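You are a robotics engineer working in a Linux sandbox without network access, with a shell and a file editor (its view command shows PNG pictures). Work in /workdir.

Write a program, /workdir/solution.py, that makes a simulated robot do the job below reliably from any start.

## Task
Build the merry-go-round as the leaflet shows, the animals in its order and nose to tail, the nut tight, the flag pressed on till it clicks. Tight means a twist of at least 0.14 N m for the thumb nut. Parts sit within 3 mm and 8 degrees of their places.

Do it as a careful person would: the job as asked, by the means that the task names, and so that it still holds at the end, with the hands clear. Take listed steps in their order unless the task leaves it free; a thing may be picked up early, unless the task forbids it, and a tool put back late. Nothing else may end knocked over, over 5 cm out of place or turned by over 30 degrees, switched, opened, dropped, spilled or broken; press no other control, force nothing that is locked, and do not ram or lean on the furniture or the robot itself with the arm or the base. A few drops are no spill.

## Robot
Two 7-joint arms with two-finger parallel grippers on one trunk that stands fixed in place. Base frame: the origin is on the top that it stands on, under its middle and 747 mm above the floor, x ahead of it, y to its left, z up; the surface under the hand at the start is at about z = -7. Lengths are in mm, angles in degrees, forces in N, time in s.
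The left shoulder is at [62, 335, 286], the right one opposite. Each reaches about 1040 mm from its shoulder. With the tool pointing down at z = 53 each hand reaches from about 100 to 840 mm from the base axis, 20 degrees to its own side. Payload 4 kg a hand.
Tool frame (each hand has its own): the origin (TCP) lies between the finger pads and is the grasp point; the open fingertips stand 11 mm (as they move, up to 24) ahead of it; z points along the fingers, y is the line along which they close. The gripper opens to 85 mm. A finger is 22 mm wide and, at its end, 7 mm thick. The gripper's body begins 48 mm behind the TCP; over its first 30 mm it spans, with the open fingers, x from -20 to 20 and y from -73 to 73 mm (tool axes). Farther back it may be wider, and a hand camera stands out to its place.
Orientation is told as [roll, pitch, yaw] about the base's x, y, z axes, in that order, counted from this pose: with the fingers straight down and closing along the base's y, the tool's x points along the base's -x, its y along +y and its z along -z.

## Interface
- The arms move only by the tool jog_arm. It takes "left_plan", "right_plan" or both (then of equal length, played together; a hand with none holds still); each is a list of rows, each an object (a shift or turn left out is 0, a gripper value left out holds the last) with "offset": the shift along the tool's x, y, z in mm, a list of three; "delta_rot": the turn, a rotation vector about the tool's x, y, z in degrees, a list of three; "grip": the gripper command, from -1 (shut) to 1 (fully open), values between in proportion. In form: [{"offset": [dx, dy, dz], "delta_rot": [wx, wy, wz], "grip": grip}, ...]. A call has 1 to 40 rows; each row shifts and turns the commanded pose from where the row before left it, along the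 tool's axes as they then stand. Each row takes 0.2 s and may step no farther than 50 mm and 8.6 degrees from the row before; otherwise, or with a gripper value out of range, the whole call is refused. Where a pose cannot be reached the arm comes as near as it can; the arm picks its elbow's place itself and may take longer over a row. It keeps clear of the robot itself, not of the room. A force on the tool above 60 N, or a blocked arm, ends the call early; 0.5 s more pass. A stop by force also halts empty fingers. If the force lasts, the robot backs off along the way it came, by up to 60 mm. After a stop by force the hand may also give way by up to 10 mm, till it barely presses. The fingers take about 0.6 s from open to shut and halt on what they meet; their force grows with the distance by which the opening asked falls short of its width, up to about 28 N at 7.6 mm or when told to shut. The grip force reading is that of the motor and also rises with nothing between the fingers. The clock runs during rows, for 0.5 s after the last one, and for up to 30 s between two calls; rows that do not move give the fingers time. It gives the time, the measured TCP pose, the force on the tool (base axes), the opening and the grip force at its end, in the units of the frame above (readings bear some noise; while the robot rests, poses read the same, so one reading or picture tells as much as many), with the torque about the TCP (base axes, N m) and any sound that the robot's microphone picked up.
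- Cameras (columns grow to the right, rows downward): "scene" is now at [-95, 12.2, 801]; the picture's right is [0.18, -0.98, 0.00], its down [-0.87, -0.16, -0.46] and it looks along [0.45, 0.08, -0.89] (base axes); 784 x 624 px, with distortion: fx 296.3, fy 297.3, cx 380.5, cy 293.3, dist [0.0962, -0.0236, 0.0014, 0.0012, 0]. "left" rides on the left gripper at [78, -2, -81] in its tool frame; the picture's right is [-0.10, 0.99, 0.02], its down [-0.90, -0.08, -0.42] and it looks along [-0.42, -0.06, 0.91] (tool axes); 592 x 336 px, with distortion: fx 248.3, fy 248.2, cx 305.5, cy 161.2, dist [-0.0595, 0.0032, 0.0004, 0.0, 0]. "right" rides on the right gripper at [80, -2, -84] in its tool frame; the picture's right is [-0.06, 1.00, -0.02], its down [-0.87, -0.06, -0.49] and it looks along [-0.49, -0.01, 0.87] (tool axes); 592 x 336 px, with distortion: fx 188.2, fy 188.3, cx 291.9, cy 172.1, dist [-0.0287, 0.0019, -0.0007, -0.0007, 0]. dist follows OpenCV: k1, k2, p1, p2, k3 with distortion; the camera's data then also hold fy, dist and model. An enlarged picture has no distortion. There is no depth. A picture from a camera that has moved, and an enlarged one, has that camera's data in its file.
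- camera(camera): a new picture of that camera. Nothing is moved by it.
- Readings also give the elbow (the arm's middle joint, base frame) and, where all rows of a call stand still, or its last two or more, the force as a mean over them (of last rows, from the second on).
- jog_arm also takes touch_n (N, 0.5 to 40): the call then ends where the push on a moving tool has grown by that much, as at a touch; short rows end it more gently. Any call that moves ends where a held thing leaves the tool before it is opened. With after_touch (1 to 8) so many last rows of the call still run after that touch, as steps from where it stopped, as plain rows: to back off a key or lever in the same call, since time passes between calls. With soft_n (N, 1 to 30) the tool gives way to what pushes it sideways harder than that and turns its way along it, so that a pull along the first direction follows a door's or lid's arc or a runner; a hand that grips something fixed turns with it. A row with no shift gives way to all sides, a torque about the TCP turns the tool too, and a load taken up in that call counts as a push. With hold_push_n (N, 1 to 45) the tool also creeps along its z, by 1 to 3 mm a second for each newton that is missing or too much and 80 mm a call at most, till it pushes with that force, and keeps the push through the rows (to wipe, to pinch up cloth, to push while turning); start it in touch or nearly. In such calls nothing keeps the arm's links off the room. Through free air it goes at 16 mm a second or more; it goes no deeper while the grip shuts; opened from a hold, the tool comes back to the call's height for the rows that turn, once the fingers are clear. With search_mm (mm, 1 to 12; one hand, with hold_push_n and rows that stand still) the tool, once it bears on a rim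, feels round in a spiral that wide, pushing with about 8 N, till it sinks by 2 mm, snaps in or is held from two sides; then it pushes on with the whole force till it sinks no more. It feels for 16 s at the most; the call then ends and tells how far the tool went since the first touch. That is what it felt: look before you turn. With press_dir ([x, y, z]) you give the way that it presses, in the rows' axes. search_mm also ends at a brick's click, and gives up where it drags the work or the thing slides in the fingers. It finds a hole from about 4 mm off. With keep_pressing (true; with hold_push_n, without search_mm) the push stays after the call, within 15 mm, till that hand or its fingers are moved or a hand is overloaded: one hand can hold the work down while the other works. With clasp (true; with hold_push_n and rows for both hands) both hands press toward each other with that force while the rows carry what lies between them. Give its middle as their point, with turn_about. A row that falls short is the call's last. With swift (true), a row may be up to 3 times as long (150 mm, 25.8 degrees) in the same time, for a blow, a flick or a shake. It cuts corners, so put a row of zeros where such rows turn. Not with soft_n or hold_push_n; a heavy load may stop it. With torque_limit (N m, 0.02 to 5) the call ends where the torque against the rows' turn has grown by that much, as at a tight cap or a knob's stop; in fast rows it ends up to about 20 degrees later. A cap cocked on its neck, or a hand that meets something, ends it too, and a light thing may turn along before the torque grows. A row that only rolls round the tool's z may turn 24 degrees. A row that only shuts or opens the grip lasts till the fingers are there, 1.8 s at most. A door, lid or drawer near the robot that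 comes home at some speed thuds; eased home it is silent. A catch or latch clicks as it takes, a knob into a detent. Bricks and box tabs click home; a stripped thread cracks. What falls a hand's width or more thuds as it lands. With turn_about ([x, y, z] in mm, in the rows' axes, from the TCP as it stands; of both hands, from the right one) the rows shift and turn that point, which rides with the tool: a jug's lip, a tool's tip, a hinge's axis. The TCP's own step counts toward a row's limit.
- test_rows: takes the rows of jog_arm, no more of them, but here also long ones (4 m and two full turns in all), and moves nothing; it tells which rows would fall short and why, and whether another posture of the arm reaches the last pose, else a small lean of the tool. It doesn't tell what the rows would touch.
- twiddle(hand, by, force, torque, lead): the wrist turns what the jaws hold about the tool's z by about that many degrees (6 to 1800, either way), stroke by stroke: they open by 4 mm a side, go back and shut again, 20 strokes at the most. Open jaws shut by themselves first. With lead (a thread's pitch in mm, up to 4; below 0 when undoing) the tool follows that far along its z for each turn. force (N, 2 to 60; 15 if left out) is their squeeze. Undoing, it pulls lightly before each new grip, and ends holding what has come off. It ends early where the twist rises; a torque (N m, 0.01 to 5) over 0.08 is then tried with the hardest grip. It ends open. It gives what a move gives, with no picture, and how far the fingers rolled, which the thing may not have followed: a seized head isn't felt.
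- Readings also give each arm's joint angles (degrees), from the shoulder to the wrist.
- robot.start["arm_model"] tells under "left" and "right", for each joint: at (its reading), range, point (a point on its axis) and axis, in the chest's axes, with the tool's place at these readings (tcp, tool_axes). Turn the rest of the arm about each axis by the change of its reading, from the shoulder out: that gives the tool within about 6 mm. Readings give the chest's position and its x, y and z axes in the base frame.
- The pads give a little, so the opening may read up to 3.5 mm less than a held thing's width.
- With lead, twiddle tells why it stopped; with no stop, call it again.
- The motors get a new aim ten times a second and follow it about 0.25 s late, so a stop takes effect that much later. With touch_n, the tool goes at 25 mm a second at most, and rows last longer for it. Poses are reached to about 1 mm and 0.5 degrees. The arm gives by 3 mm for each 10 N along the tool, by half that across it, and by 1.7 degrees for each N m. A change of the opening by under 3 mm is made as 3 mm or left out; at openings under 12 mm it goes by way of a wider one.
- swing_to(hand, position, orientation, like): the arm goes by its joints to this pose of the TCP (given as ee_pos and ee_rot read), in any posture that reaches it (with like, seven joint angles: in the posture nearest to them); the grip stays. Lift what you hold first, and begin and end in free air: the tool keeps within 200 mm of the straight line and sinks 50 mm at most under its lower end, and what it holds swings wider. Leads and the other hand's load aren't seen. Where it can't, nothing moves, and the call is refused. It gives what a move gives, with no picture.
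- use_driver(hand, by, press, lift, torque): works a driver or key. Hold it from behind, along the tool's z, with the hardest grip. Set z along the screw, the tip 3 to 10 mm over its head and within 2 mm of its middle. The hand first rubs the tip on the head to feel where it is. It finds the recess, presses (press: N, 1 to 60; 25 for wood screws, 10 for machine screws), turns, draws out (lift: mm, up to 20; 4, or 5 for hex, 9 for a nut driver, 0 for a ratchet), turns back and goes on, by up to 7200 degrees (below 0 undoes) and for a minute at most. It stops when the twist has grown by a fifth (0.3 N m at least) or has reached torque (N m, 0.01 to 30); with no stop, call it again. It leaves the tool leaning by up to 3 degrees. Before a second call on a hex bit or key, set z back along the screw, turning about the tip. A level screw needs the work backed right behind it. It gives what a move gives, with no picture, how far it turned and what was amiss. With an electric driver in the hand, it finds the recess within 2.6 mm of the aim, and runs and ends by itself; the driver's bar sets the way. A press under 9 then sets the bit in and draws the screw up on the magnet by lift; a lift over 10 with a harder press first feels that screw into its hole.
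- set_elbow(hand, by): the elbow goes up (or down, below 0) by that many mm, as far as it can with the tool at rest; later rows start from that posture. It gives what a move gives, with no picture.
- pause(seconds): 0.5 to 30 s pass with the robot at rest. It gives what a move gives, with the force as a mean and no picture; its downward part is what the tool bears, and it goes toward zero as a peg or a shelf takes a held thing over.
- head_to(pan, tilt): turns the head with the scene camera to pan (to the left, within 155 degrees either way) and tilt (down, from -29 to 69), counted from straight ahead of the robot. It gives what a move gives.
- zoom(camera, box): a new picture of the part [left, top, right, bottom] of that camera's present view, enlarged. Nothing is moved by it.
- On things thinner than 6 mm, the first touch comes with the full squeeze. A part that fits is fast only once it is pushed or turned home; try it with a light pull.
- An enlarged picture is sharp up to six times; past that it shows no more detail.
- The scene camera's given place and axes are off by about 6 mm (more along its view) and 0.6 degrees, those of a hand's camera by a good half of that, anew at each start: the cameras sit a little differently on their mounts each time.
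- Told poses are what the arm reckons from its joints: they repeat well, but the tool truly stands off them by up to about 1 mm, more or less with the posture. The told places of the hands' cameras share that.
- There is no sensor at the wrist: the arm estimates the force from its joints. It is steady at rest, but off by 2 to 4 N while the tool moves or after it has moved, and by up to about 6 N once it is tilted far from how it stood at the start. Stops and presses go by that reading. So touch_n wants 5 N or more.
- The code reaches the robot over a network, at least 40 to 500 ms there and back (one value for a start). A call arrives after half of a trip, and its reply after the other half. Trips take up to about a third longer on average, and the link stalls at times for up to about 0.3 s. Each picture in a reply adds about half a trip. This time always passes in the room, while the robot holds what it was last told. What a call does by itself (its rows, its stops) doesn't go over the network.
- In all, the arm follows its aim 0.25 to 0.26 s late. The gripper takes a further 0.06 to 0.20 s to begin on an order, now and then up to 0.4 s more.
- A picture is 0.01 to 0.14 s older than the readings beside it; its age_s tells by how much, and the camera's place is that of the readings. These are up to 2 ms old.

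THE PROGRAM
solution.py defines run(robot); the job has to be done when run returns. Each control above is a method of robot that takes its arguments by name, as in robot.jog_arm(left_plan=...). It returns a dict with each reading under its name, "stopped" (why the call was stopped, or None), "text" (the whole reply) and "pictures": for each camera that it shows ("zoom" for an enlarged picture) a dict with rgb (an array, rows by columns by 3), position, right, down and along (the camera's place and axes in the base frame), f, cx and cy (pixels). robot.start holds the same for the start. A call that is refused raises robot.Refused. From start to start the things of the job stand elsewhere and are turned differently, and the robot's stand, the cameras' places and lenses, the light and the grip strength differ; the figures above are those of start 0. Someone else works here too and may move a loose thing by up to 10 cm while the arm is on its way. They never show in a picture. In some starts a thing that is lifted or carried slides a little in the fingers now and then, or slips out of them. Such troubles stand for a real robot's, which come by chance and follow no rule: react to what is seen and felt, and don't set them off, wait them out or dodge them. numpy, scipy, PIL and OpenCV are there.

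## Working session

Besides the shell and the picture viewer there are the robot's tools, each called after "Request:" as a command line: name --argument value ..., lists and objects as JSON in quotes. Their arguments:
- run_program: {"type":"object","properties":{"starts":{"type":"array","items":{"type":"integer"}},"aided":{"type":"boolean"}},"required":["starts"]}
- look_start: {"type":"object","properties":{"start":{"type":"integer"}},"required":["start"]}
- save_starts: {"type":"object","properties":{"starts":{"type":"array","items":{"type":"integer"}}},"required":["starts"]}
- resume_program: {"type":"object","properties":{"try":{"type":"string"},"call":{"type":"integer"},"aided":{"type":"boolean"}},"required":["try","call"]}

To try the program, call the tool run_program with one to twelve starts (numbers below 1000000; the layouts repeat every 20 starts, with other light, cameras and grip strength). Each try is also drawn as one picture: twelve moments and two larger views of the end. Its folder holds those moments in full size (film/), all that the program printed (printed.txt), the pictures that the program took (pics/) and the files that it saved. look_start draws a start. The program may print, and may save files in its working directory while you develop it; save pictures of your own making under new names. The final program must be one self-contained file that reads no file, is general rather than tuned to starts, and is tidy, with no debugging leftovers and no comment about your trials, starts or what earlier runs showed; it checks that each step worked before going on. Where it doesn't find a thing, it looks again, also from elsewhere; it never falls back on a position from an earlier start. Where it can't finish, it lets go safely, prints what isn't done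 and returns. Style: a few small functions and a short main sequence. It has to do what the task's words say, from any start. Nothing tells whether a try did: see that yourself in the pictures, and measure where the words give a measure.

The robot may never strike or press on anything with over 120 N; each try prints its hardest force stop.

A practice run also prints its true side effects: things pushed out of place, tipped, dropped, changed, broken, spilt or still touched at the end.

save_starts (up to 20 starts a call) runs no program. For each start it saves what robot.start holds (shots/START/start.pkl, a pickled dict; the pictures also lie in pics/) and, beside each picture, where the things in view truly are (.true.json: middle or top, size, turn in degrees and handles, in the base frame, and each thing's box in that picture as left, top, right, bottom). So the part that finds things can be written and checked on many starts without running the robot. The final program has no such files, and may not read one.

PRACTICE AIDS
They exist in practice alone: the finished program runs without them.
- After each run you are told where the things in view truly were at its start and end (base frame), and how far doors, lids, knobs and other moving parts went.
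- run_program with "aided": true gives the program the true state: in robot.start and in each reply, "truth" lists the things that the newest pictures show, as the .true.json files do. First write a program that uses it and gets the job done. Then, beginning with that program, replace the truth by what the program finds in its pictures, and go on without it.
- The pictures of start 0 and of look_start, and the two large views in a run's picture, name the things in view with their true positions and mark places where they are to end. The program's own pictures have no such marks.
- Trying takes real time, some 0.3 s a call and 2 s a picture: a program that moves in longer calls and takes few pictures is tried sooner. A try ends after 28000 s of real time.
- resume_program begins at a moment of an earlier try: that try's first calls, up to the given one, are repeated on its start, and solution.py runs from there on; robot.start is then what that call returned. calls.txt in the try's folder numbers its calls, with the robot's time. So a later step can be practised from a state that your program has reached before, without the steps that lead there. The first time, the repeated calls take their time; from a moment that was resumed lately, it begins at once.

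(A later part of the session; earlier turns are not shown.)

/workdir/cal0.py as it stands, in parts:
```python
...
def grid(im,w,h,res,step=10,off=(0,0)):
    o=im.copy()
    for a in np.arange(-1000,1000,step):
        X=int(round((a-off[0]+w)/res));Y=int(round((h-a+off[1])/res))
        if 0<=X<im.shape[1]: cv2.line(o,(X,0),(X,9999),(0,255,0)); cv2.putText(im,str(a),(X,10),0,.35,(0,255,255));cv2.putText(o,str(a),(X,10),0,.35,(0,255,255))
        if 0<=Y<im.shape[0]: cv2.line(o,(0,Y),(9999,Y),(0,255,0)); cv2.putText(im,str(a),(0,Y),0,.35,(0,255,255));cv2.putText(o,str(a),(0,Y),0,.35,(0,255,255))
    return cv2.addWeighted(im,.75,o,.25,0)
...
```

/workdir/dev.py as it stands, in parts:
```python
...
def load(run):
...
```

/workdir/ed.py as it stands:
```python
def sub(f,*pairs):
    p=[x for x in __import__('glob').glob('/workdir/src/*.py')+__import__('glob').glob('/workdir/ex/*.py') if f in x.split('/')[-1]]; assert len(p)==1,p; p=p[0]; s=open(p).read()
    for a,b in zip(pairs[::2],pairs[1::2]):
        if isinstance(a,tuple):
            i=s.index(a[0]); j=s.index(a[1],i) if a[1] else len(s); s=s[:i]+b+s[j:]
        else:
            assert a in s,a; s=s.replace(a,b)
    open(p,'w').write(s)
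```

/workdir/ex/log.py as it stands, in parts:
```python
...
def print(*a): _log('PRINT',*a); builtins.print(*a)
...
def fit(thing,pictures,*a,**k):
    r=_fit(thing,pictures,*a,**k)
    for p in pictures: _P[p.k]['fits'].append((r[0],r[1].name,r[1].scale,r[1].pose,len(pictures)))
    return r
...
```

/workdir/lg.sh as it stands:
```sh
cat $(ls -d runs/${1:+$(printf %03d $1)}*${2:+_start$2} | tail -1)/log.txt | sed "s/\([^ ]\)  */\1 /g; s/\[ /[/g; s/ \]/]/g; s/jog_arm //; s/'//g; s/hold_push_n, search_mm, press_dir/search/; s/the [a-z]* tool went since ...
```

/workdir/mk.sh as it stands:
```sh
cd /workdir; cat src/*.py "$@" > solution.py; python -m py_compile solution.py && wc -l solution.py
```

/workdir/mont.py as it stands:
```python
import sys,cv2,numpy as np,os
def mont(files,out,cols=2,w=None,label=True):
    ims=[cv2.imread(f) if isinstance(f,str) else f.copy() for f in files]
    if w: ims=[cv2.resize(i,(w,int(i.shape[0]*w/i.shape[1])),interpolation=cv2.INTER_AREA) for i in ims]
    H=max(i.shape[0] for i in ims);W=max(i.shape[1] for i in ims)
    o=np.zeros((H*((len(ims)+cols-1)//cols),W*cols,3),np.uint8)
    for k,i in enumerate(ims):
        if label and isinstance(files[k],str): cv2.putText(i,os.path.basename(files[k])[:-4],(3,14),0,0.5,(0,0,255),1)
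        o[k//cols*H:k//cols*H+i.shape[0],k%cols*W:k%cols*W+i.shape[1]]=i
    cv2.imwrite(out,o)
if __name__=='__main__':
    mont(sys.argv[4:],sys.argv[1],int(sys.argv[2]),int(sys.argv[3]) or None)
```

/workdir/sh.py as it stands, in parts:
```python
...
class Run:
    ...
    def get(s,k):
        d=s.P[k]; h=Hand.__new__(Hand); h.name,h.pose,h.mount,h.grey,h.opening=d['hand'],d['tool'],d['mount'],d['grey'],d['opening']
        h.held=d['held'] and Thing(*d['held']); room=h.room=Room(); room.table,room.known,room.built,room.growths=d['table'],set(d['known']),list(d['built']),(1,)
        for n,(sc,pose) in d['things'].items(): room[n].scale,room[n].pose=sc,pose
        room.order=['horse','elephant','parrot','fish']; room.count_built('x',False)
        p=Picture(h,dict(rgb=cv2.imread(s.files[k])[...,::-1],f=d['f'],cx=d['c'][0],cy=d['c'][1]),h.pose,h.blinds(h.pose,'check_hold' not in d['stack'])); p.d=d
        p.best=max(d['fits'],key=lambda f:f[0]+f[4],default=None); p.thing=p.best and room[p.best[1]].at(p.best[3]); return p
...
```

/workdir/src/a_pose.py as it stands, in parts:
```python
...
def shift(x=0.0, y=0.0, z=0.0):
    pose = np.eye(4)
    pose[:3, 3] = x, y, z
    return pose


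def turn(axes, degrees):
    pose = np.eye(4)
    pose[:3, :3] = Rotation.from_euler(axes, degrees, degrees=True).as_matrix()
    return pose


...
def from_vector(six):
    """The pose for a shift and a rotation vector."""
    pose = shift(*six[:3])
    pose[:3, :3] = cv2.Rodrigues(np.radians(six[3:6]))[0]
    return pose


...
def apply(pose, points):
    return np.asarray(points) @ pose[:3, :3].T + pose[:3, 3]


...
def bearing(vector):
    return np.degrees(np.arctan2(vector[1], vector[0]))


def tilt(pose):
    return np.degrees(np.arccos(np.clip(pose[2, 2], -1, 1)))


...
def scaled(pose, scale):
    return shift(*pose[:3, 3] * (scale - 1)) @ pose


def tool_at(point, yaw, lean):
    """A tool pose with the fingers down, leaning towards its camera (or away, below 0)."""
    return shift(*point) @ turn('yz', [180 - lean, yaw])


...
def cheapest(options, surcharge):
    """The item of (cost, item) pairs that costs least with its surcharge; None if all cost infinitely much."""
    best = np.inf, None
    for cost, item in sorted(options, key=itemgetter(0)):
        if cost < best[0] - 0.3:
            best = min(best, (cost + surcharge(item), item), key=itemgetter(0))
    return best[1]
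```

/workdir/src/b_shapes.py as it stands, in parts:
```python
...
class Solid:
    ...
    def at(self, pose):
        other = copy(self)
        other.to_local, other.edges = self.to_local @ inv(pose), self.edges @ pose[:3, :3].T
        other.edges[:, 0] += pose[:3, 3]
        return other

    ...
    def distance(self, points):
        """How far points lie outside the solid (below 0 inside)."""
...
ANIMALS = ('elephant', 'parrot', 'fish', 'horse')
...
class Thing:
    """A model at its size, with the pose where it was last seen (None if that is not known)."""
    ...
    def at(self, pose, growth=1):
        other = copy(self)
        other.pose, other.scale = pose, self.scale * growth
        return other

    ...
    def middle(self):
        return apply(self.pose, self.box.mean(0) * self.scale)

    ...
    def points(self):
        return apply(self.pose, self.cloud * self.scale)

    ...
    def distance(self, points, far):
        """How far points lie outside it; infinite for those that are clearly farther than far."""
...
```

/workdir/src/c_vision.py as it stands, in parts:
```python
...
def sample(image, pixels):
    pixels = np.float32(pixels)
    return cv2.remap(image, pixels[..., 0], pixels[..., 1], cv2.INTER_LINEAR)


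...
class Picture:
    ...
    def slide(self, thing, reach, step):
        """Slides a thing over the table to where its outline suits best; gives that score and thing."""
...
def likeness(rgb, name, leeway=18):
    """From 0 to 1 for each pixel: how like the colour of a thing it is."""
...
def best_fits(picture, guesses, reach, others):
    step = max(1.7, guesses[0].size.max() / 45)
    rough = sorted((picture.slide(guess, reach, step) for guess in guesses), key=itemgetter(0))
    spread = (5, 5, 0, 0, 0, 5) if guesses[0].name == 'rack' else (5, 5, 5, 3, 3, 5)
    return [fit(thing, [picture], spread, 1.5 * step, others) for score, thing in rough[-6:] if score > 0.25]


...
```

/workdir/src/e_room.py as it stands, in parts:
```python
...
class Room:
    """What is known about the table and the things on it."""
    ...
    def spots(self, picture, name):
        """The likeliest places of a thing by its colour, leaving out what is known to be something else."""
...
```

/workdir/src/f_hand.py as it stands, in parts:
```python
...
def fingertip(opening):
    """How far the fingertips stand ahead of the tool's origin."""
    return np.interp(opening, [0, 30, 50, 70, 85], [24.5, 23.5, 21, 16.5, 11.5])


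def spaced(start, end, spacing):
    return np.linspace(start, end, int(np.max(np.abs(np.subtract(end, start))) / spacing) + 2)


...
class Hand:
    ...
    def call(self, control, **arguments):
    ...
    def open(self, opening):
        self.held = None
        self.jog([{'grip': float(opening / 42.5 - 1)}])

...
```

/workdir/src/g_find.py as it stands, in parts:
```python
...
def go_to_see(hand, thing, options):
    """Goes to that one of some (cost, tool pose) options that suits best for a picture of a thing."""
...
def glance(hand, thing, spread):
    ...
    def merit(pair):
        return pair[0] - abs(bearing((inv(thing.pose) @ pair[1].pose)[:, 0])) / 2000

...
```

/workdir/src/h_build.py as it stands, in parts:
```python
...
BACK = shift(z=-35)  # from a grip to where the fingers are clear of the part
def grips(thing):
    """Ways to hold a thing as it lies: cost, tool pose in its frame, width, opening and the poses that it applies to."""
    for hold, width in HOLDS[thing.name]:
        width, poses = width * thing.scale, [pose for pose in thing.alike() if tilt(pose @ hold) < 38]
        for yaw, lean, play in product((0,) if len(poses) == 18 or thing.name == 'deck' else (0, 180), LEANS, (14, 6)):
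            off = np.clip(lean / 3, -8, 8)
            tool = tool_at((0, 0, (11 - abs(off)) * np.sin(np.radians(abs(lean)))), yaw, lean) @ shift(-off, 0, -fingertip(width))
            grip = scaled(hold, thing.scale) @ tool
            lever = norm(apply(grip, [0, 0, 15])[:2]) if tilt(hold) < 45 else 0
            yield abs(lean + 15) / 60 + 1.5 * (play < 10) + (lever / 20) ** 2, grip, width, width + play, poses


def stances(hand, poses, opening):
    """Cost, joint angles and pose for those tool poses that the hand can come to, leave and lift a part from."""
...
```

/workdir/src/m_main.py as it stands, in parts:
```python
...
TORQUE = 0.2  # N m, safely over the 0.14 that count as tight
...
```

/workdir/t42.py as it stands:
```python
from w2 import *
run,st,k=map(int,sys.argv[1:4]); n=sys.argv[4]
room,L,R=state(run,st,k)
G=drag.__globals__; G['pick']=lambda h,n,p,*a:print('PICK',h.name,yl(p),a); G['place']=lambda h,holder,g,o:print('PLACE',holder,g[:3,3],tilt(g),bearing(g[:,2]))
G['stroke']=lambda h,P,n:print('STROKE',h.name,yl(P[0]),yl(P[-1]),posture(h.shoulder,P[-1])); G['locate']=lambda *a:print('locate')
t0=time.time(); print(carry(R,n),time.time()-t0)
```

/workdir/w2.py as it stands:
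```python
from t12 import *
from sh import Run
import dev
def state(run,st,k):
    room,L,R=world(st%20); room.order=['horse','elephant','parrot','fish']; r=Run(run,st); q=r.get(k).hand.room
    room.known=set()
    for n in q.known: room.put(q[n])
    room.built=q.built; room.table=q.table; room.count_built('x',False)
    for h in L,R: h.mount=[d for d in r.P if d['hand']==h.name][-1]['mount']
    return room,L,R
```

View /workdir/v/a.png

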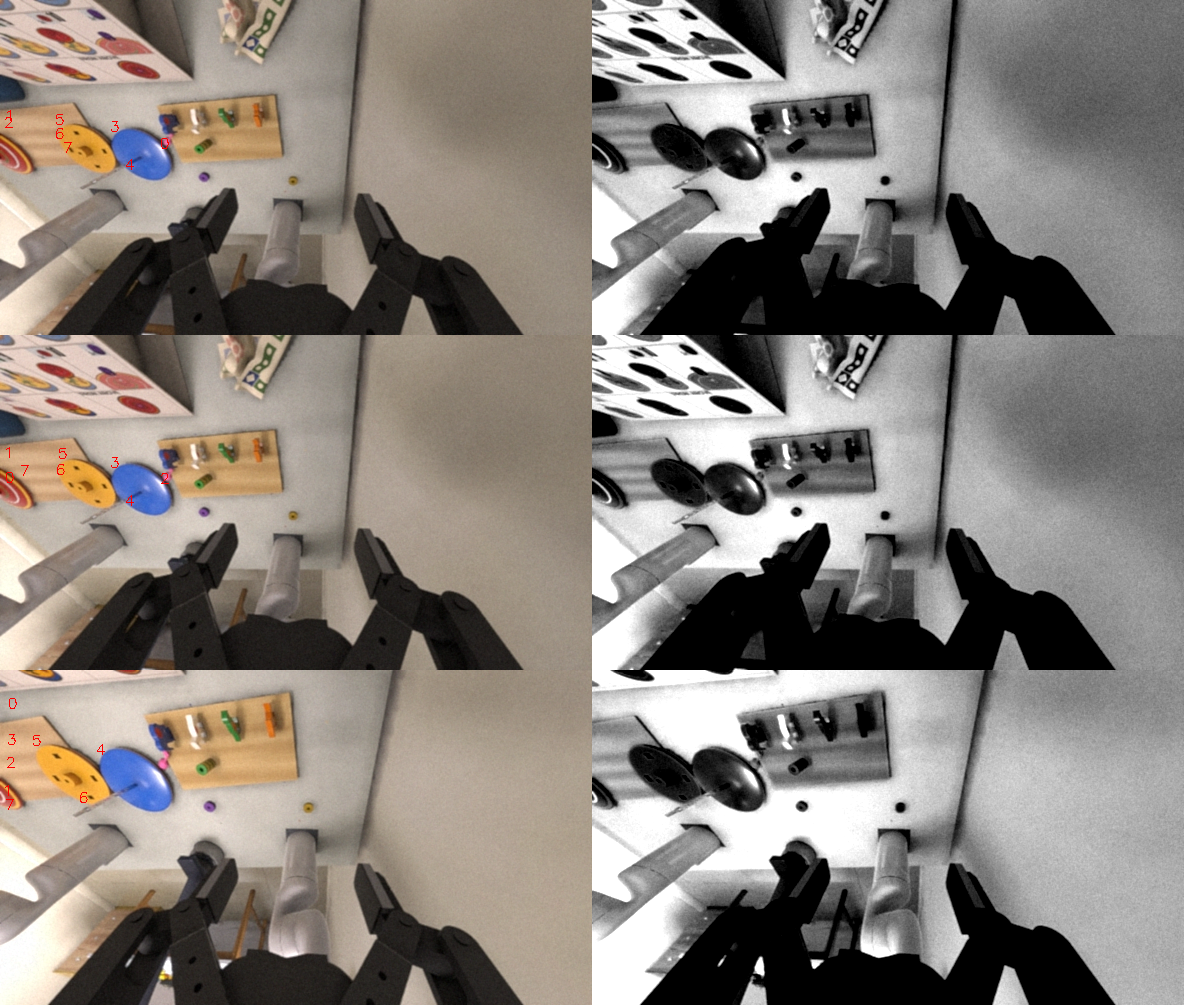

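```bash
cd /workdir && python - <<'E'
from ed import sub
sub('e_room',
"""        last = self['rack' if name in ANIMALS and self[name].pose is None else name]
        away = 0 if last.pose is None else np.minimum(last.distance(grid[peaks], 200), 200)
""","""        if name == 'rack':  # the board on the other side is of the same wood
            peaks &= grid[..., 1] < self['base'].middle[1]
        away = 200
        for haunt in self[name], self['rack' if name in ANIMALS else name]:
            if haunt.pose is not None:
                away = np.minimum(haunt.distance(grid[peaks], 200), away)
""")
E
bash lg.sh 42 38 | grep -B5 -A3 -m1 "hardest" | cut -c1-200; for s in 36 38; do bash lg.sh 42 $s | grep -B5 -A3 "TROUBLE the fingers missed" | grep -v "PRINT\|is_seated" | sed 's/stops so far.*N//' | cut -c1-140; done; bash lg.sh 42 32 | grep -B3 -A1 "travel TROUBLE" | cut -c1-170 | head -24
```

```text
1619 PRINT Trying again: the fingers missed the flag.
1642 locate flag p195 0.79 [404.3 -399.6 0.7] y42 t94.7 err[1.3 0.4 2.7] y42 t95
1642 is_seated flag False [116.1 -432.7 -133.5 66.6 67.4 -7.1]
1664 glance flag True p196 0.68 d[-2.8 -0.4 -0.5] y41.3
1669 #802 [touch_n] [399 -404.4 21.5] F [0.7 -1.5 0] w 59.3 
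1670 #803 [] [400.9 -404.3 24.8] F [1.7 -0.5 5.3] w 17.5 stops so far: 1, the hardest at 60 N : the force on the tool passed its limit at 60 N (the readings are from after the stop)
1670 pick TROUBLE the fingers missed the flag
1670 PRINT Trying again: the fingers missed the flag.
1692 locate flag p200 0.81 [411.6 -410.5 1.1] y38 t95.4 err[1.6 0.5 3.1] y39 t96
1880 locate flag p186 0.79 [278.4 -366 -1.5] y58 t95.2 err[-0.6 1 1.5] y58 t96
1914 glance flag True p187 0.71 d[-0.3 -0.2 -1.5] y57.5
1920 #811 [touch_n] [281.2 -365.8 18.3] F [1.2 0.1 2.9] w 58.4 
1922 pick TROUBLE the fingers missed the flag
1955 locate flag p195 0.71 [273 -439.7 -1.9] y138 t93.7 err[-1 0.3 1.1] y138 t95
1588 locate flag p190 0.80 [398 -390.3 0.8] y43 t95.5 err[2 0.7 2.8] y44 t96
1612 glance flag True p191 0.69 d[-2.6 -0.4 -0.5] y43.1
1618 #775 [touch_n] [393 -395.4 21.6] F [0.5 -0.1 0.4] w 58.5 
1619 pick TROUBLE the fingers missed the flag
1642 locate flag p195 0.79 [404.3 -399.6 0.7] y42 t94.7 err[1.3 0.4 2.7] y42 t95
1664 glance flag True p196 0.68 d[-2.8 -0.4 -0.5] y41.3
1669 #802 [touch_n] [399 -404.4 21.5] F [0.7 -1.5 0] w 59.3 
1670 #803 [] [400.9 -404.3 24.8] F [1.7 -0.5 5.3] w 17.5  (the readings are from after the stop)
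1670 pick TROUBLE the fingers missed the flag
1692 locate flag p200 0.81 [411.6 -410.5 1.1] y38 t95.4 err[1.6 0.5 3.1] y39 t96
1120 glance deck True p138 0.84 d[-0.5 -0.6 0] y-117.1
1126 check_hold p139 own0.91 both0.87>0.87/2/10 fix0.70[-0.5 0.3 -0.2] d[-0.1 0.4 0.4 -0.8 -0.3 0.2] [303.3 116.7 90.1] y153 t0.8 err[-0.7 -0.3 0.1] y152 t1
1126 glance deck True p142 0.78 d[0.2 -0.1 0] y-26.8
1142 travel TROUBLE the right hand has no clear way
1142 place TROUBLE the right hand has no clear way
--
1317 glance deck True p153 0.83 d[-0.8 -1.2 0] y-125.0
1323 check_hold p154 own0.87 both0.83>0.83/2/10 fix0.70[-0.2 1.6 0.7] d[-0.4 -0.2 1 0.3 0 0.2] [311.8 114 91] y145 t0.3 err[-0.2 0 0] y145 t0
1323 glance deck True p157 0.76 d[0.5 0.5 0] y-34.8
1339 travel TROUBLE the right hand has no clear way
1339 place TROUBLE the right hand has no clear way
--
1532 glance deck True p168 0.78 d[-0.4 -1 -0] y-129.6
1538 check_hold p169 own0.88 both0.83>0.83/2/10 fix0.72[-0.6 0.4 -0.2] d[-0.2 0.3 0.9 0.4 -0 0] [315.1 110.3 90.5] y140 t0.4 err[-0.9 -0.7 -0.5] y140 t0
1538 glance deck True p172 0.76 d[0.3 0 0] y-39.7
1553 travel TROUBLE the right hand has no clear way
1553 place TROUBLE the right hand has no clear way
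--
1724 glance deck True p184 0.83 d[-0.2 -0.5 -0] y-133.0
1731 check_hold p185 own0.87 both0.82>0.82/2/10 fix0.73[-0.1 1.8 0.4] d[-0.5 0.8 0.3 -0.3 0.3 0.5] [315.4 107.9 89] y138 t0.4 err[-0.6 -0.1 -0] y137 t0
1731 glance deck True p188 0.77 d[-0 -0.1 0] y-43.0
1746 travel TROUBLE the right hand has no clear way
1746 place TROUBLE the right hand has no clear way
```

```bash
cd /workdir && python - <<'E'
from sh import *
out=[]
for f in sorted(glob.glob('runs/04[012]_start*/log.pkl')):
    for d in pickle.load(open(f,'rb')):
        F=d['fits']
        if d['stack'][-1]=='glance' and F and F[0][1]=='deck':
            y=lambda P:bearing((inv(d['things']['deck'][1])@P)[:,0])
            near=max([x[0] for x in F if abs(y(x[3]))<45]); far=max([x[0] for x in F if abs(y(x[3]))>45],default=0)
            b=max(F,key=lambda x:x[0]-abs(y(x[3]))/2000)
            if far>near or abs(y(b[3]))>12: print(f[5:16],d['k'],d['stack'][-2],len(d['built']),'%.2f %.2f %.0f'%(near,far,y(b[3])))
E
python sh.py 3 42:32 138 142 42:38 190 191 42:36 187 186
```

```text
040_start27 104 place 5 0.73 0.75 -0
041_start31 93 place 4 0.85 0.86 -0
041_start32 162 place 5 0.64 0.74 90
041_start32 167 reach 5 0.35 0.80 -90
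041_start37 102 place 4 0.89 0.90 1
042_start32 142 place 5 0.67 0.78 90
042_start32 149 reach 5 0.48 0.82 -91
042_start32 157 place 5 0.69 0.76 90
042_start32 164 reach 5 0.67 0.80 -90
042_start32 172 place 5 0.70 0.76 90
042_start32 180 reach 5 0.40 0.79 -90
042_start32 188 place 5 0.71 0.77 90
042_start32 197 reach 5 0.47 0.77 -90
042_start45 110 place 4 0.86 0.87 -0
```

View /workdir/v/a.png

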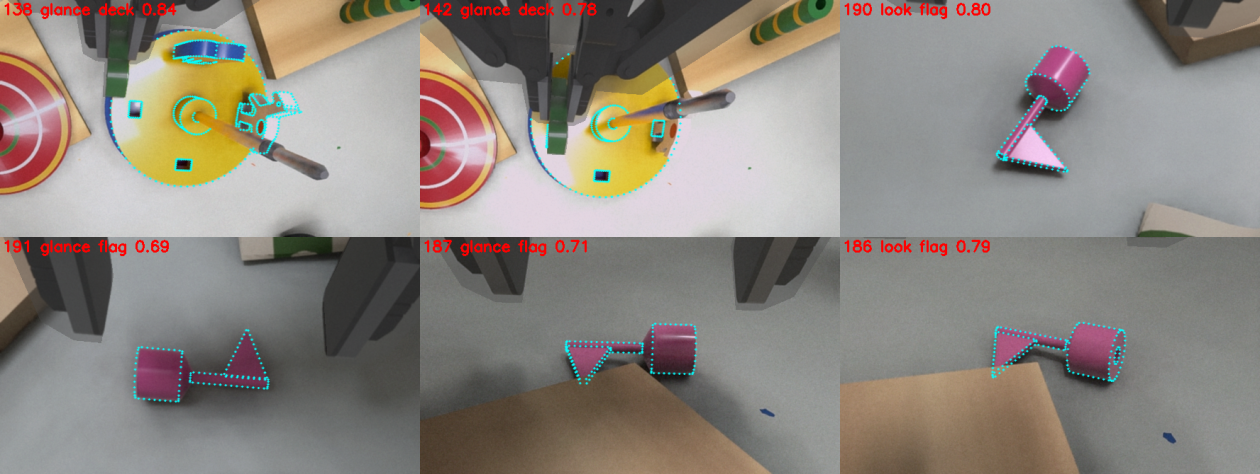

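```bash
cd /workdir && python - <<'E'
from ed import sub
sub('g_find',"[:, 0])) / 2000","[:, 0])) ** 2 / 45000")
sub('h_build',"1.5 * (play < 10) + (lever / 20) ** 2,","1.5 * (play < 10) + (lever / 20) ** 2 + width / 14,")
from sh import *
A=[]
for f in sorted(glob.glob('runs/04[012]_start*/log.pkl')):
    P=pickle.load(open(f,'rb'))
    for d,e in zip(P,P[1:]):
        F=[x for x in d['fits'] if x[4]==2]
        if d['stack'][-1]=='look' and 'locate' in d['stack'] and F and not any(x[4]==2 and x[1]==F[0][1] and np.allclose(x[3],F[-1][3]) for x in e['fits']):
            n=F[0][1]; T=d['truth'].get(n)
            if not T or n not in('flag','nut','collar'): continue
            s,_,sc,pose,_=max(F,key=lambda x:x[0]); t=Thing(n,sc,pose); fl=t.points[:,2].min()-d['table']
            if fl<7: A.append((n,t.middle[2]-T['centre'][2],fl))
for n in 'flag','nut','collar':
    B=np.array([a[1:] for a in A if a[0]==n]); print(n,len(B),'seen err',np.percentile(B[:,0],[2,16,50,84,98]).round(1),'grounded err',np.percentile(B[:,0]-B[:,1],[2,16,50,84,98]).round(1),'half',np.percentile(B[:,0]-B[:,1]/2,[2,16,50,84,98]).round(1))
E
```

```text
flag 61 seen err [-6.  -0.1  0.4  0.9  1.5] grounded err [-1.3 -0.2  0.7  1.3  2.8] half [-2.9 -0.1  0.5  1.   1.7]
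nut 31 seen err [-0.6 -0.2  0.2  0.7  1.4] grounded err [-3.3 -0.7 -0.1  0.9  3.1] half [-1.7 -0.3  0.1  0.7  2. ]
collar 28 seen err [-0.8 -0.4  0.4  0.8  1.5] grounded err [-2.1 -0.7  0.1  1.   1.6] half [-1.  -0.4  0.3  0.7  1.2]
```

```bash
cd /workdir && bash mk.sh ex/log.py && awk 'length>125{print FILENAME": "FNR": "length}' src/*.py; python - <<'E'
from sh import *
r=Run(42,37); p=r.get(29); room=r.get(32).hand.room; print(sorted(room.known)); room['rack'].pose=None; room.known.discard('rack'); print(room.spots(p,'rack')[:4],room.spots(p,'horse')[:2])
for d in r.P[30:40]:
    if d['fits'] and d['fits'][0][1]=='rack': b=max(d['fits'],key=lambda x:x[0]); print(d['k'],round(b[0],2),b[3][:3,3])
E
```

```text
1564 solution.py
src/b_shapes.py: 213: 132
src/c_vision.py: 167: 135
src/f_hand.py: 38: 127
src/f_hand.py: 50: 131
src/f_hand.py: 81: 127
src/g_find.py: 81: 126
src/g_find.py: 127: 129
src/g_find.py: 168: 129
src/h_build.py: 29: 128
src/h_build.py: 39: 130
src/h_build.py: 68: 126
src/h_build.py: 148: 126
src/h_build.py: 170: 127
src/h_build.py: 296: 134
src/m_main.py: 64: 127
['base', 'deck', 'leaflet', 'roof']
[[ 340.   -240.     14.12]
 [ 496.   -606.     14.12]
 [ 568.    -46.     14.12]
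 [ 570.   -260.     14.12]] [[ 294.     20.     30.12]
 [ 378.   -102.     30.12]]
32 0.38 [ 340.47 -179.65    0.12]
33 0.62 [304.91 358.75   0.12]
34 0.23 [ 485.15 -641.53    0.12]
35 0.32 [ 20.91 674.69   0.12]
```

```bash
cd /workdir && python - <<'E'
from sh import *
import dev
G=Room.spots.__globals__
E={r:[] for r in (80,110,130)}
for f in sorted(glob.glob('runs/04[012]_start*/log.pkl')):
    r=Run(f[5:8],f.split('start')[1].split('/')[0])
    js=[d['k'] for d in r.P if d['fits'] and d['fits'][0][1]=='rack']
    if not js: continue
    j=js[0]; k=max(d['k'] for d in r.P[:j] if d['stack'][-1]=='search'); p=r.get(k); room=r.get(j).hand.room; T=r.P[k]['truth']['rack']['centre']
    for rad in E:
        G['PATCHES']['rack']=(36,rad,(0,0,14)); S=room.spots(p,'rack')[:4]; E[rad].append(int(abs(S-T)[:,:2].max(1).min(initial=999)))
for rad in E: print(rad,sorted(E[rad])[::-1][:14])
E
```

```text
Traceback (most recent call last):
  File "<stdin>", line 9, in <module>
KeyError: 'rack'
```

```bash
cd /workdir && cat > t52.py <<'E'
from sh import *
import dev
G=Room.spots.__globals__
E={r:[] for r in (80,110,130)}
for f in sorted(glob.glob('runs/04[012]_start*/log.pkl')):
    r=Run(f[5:8],f.split('start')[1].split('/')[0])
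    js=[d['k'] for d in r.P if d['fits'] and d['fits'][0][1]=='rack']
    if not js: continue
    j=js[0]; k=max(d['k'] for d in r.P[:j] if d['stack'][-1]=='search'); p=r.get(k); room=r.get(j).hand.room; T=[d['truth']['rack']['centre'] for d in r.P if 'rack' in d['truth']][0]
    for rad in E:
        G['PATCHES']['rack']=(36,rad,(0,0,14)); S=room.spots(p,'rack')[:4]; E[rad].append(int(abs(S-T)[:,:2].max(1).min(initial=999)))
for rad in E: print(rad,sorted(E[rad])[::-1][:14])
E
python t52.py
```

```text
80 [80, 80, 72, 67, 65, 65, 64, 64, 60, 60, 56, 56, 55, 51]
110 [44, 44, 38, 37, 36, 33, 28, 28, 25, 25, 24, 23, 23, 22]
130 [30, 30, 28, 27, 26, 25, 20, 20, 20, 19, 19, 18, 18, 17]
```

```bash
cd /workdir && python - <<'E'
from ed import sub
sub('b_shapes',"'rack': (36, 80,","'rack': (36, 110,",
"""        yaws = {'deck': range(0, 360, 4), 'rack': range(-40, 41, 4), 'leaflet': range(-32, 33, 4)}.get(self.name, range(0, 360, 12))
""","""        yaws = range(*{'deck': (0, 360, 4), 'rack': (-40, 41, 4), 'leaflet': (-32, 33, 4)}.get(self.name, (0, 360, 12)))
""")
sub('c_vision',"/ 2, thing) for score, thing in best_fits(picture, tumbled","/ 2, thing)\n                  for score, thing in best_fits(picture, tumbled")
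sub('f_hand',
"""        self.limits = np.array([[-99 + 14 * self.side, -40, 20, -72, 18, -186], [99 + 14 * self.side, 110, 141, 72, 112, 186]])
""","""        self.limits = np.array([[-99 + 14 * self.side, -40, 20, -72, 18, -186],
                                [99 + 14 * self.side, 110, 141, 72, 112, 186]])
""",
"""        self.opening, self.joints, self.elbow = (reply[f'{self.name}_{key}'] for key in ('gripper_width', 'joint angles', 'elbow'))
""","""        self.opening = reply[self.name + '_gripper_width']
        self.joints, self.elbow = reply[self.name + '_joint angles'], reply[self.name + '_elbow']
""",
"""            stops = [from_vector(way * share) for share in spaced(0, 1, 1 / max(norm(way[:3]) / step, norm(way[3:]) / 8, 0.5))]
""","""            shares = spaced(0, 1, 1 / max(norm(way[:3]) / step, norm(way[3:]) / 8, 0.5))
            stops = [from_vector(way * share) for share in shares]
""")
sub('g_find',"""- picture.eye))) + 0.4 * pose[:3, 1] @ picture.tool[:3, 1]
                    for picture in earlier)""","""- picture.eye)))
                    + 0.4 * pose[:3, 1] @ picture.tool[:3, 1] for picture in earlier)""",
"""    slid = sorted((picture.slide(thing.at(thing.pose @ turn('z', yaw)), 6, 1.5) for yaw in range(-spin, spin + 1, 3)), key=merit)
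""","""    spun = [thing.at(thing.pose @ turn('z', yaw)) for yaw in range(-spin, spin + 1, 3)]
    slid = sorted((picture.slide(guess, 6, 1.5) for guess in spun), key=merit)
""")
sub('h_build',"(-1.3, 0), (1.3, 1),","(-1.3, 0),\n        (1.3, 1),","DABS = (0, 0),","DABS = [(0, 0),","(-2.8, 0)\n","(-2.8, 0)]  # where a tab feels for its slot\n",
"""            tool = tool_at((0, 0, (11 - abs(off)) * np.sin(np.radians(abs(lean)))), yaw, lean) @ shift(-off, 0, -fingertip(width))
            grip = scaled(hold, thing.scale) @ tool
""","""            tips = tool_at((0, 0, (11 - abs(off)) * np.sin(np.radians(abs(lean)))), yaw, lean)
            grip = scaled(hold, thing.scale) @ tips @ shift(-off, 0, -fingertip(width))
""",
""".max() / 120, pick[2]) for pick in picks),
                                   key=itemgetter(0))""",""".max() / 120, pick[2])
                                    for pick in picks), key=itemgetter(0))""",
"""        go_to_see(hand, room[name], [((r + z) / 130, shift(*apply(turn('z', yaw), [r, 0, z])) @ above) for r, yaw, z in aside])
""","""        options = [((r + z) / 130, shift(*apply(turn('z', yaw), [r, 0, z])) @ above) for r, yaw, z in aside]
        go_to_see(hand, room[name], options)
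""",
"""        fits = [fit(guess, pictures, (1.5, 0.5, 1.5, 0.7, 3, 0.7), 2, others, hand.pose) for guess in [held] + slid[-8:]]
        score, best = max(fits, key=merit)
""","""        score, best = max((fit(guess, pictures, (1.5, 0.5, 1.5, 0.7, 3, 0.7), 2, others, hand.pose)
                           for guess in [held] + slid[-8:]), key=merit)
""",
"""        return pair[0] - norm(pair[1].middle - held.middle) / (30 * len(pictures)) - tilt(inv(held.pose) @ pair[1].pose) / 200
""","""        slip, swing = norm(pair[1].middle - held.middle), tilt(inv(held.pose) @ pair[1].pose)
        return pair[0] - slip / (30 * len(pictures)) - swing / 200
""",
"""                pose = cheapest(options, lambda pose: sum(next(stances(hand, [move @ pose], 0), [np.inf])[0] for move in moves[::-3]))
""","""                pose = cheapest(options, lambda pose: sum(next(stances(hand, [move @ pose], 0), [np.inf])[0]
                                                          for move in moves[::-3]))
""")
E
awk 'length>125{print FILENAME": "FNR": "$0}' src/*.py
```

```text
src/g_find.py: 169:             shares.append([0 if name == 'horse' else likeness(sample(picture.rgb, pixels), name, 45).mean() for name in ANIMALS])
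src/m_main.py: 64:     tight = any('rose to the torque' in hand.call(hand.robot.twiddle, hand=hand.name, by=720, torque=TORQUE, lead=1.25)['text']
```

```bash
cd /workdir && python - <<'E'
from ed import sub
sub('g_find',"""            shares.append([0 if name == 'horse' else likeness(sample(picture.rgb, pixels), name, 45).mean() for name in ANIMALS])
""","""            colours = sample(picture.rgb, pixels)
            shares.append([0 if name == 'horse' else likeness(colours, name, 45).mean() for name in ANIMALS])
""")
sub('m_main',("    tight = any('rose","    hand.move(hand.pose @ BACK"),
"""    twists = (hand.call(hand.robot.twiddle, hand=hand.name, by=720, torque=TORQUE, lead=1.25) for _ in range(5))
    tight = any('rose to the torque' in reply['text'] for reply in twists)
""")
E
bash mk.sh ex/log.py; python -m pyflakes src/*.py 2>/dev/null | grep -v "undefined name\|imported but" | head; python t42.py 41 39 92 parrot; python t42.py 41 36 157 parrot
```

```text
1574 solution.py
PICK right (-8, -22) (np.float64(9.374550313768186), np.float64(23.374550313768186))
PLACE deck [258.61 -25.13  33.72] 1.2074182697257333e-06 168.6801301230905
True 15.157563924789429
STROKE right (20, 0) (-99, 0) [ 51.49  36.4  108.57  -0.    35.03 -28.51]
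locate
PICK right (-47, 15) (np.float64(18.480114329802625), np.float64(32.480114329802625))
PLACE deck [324.83  15.84  29.34] 0.0 -145.44141589813836
True 13.658119916915894
```

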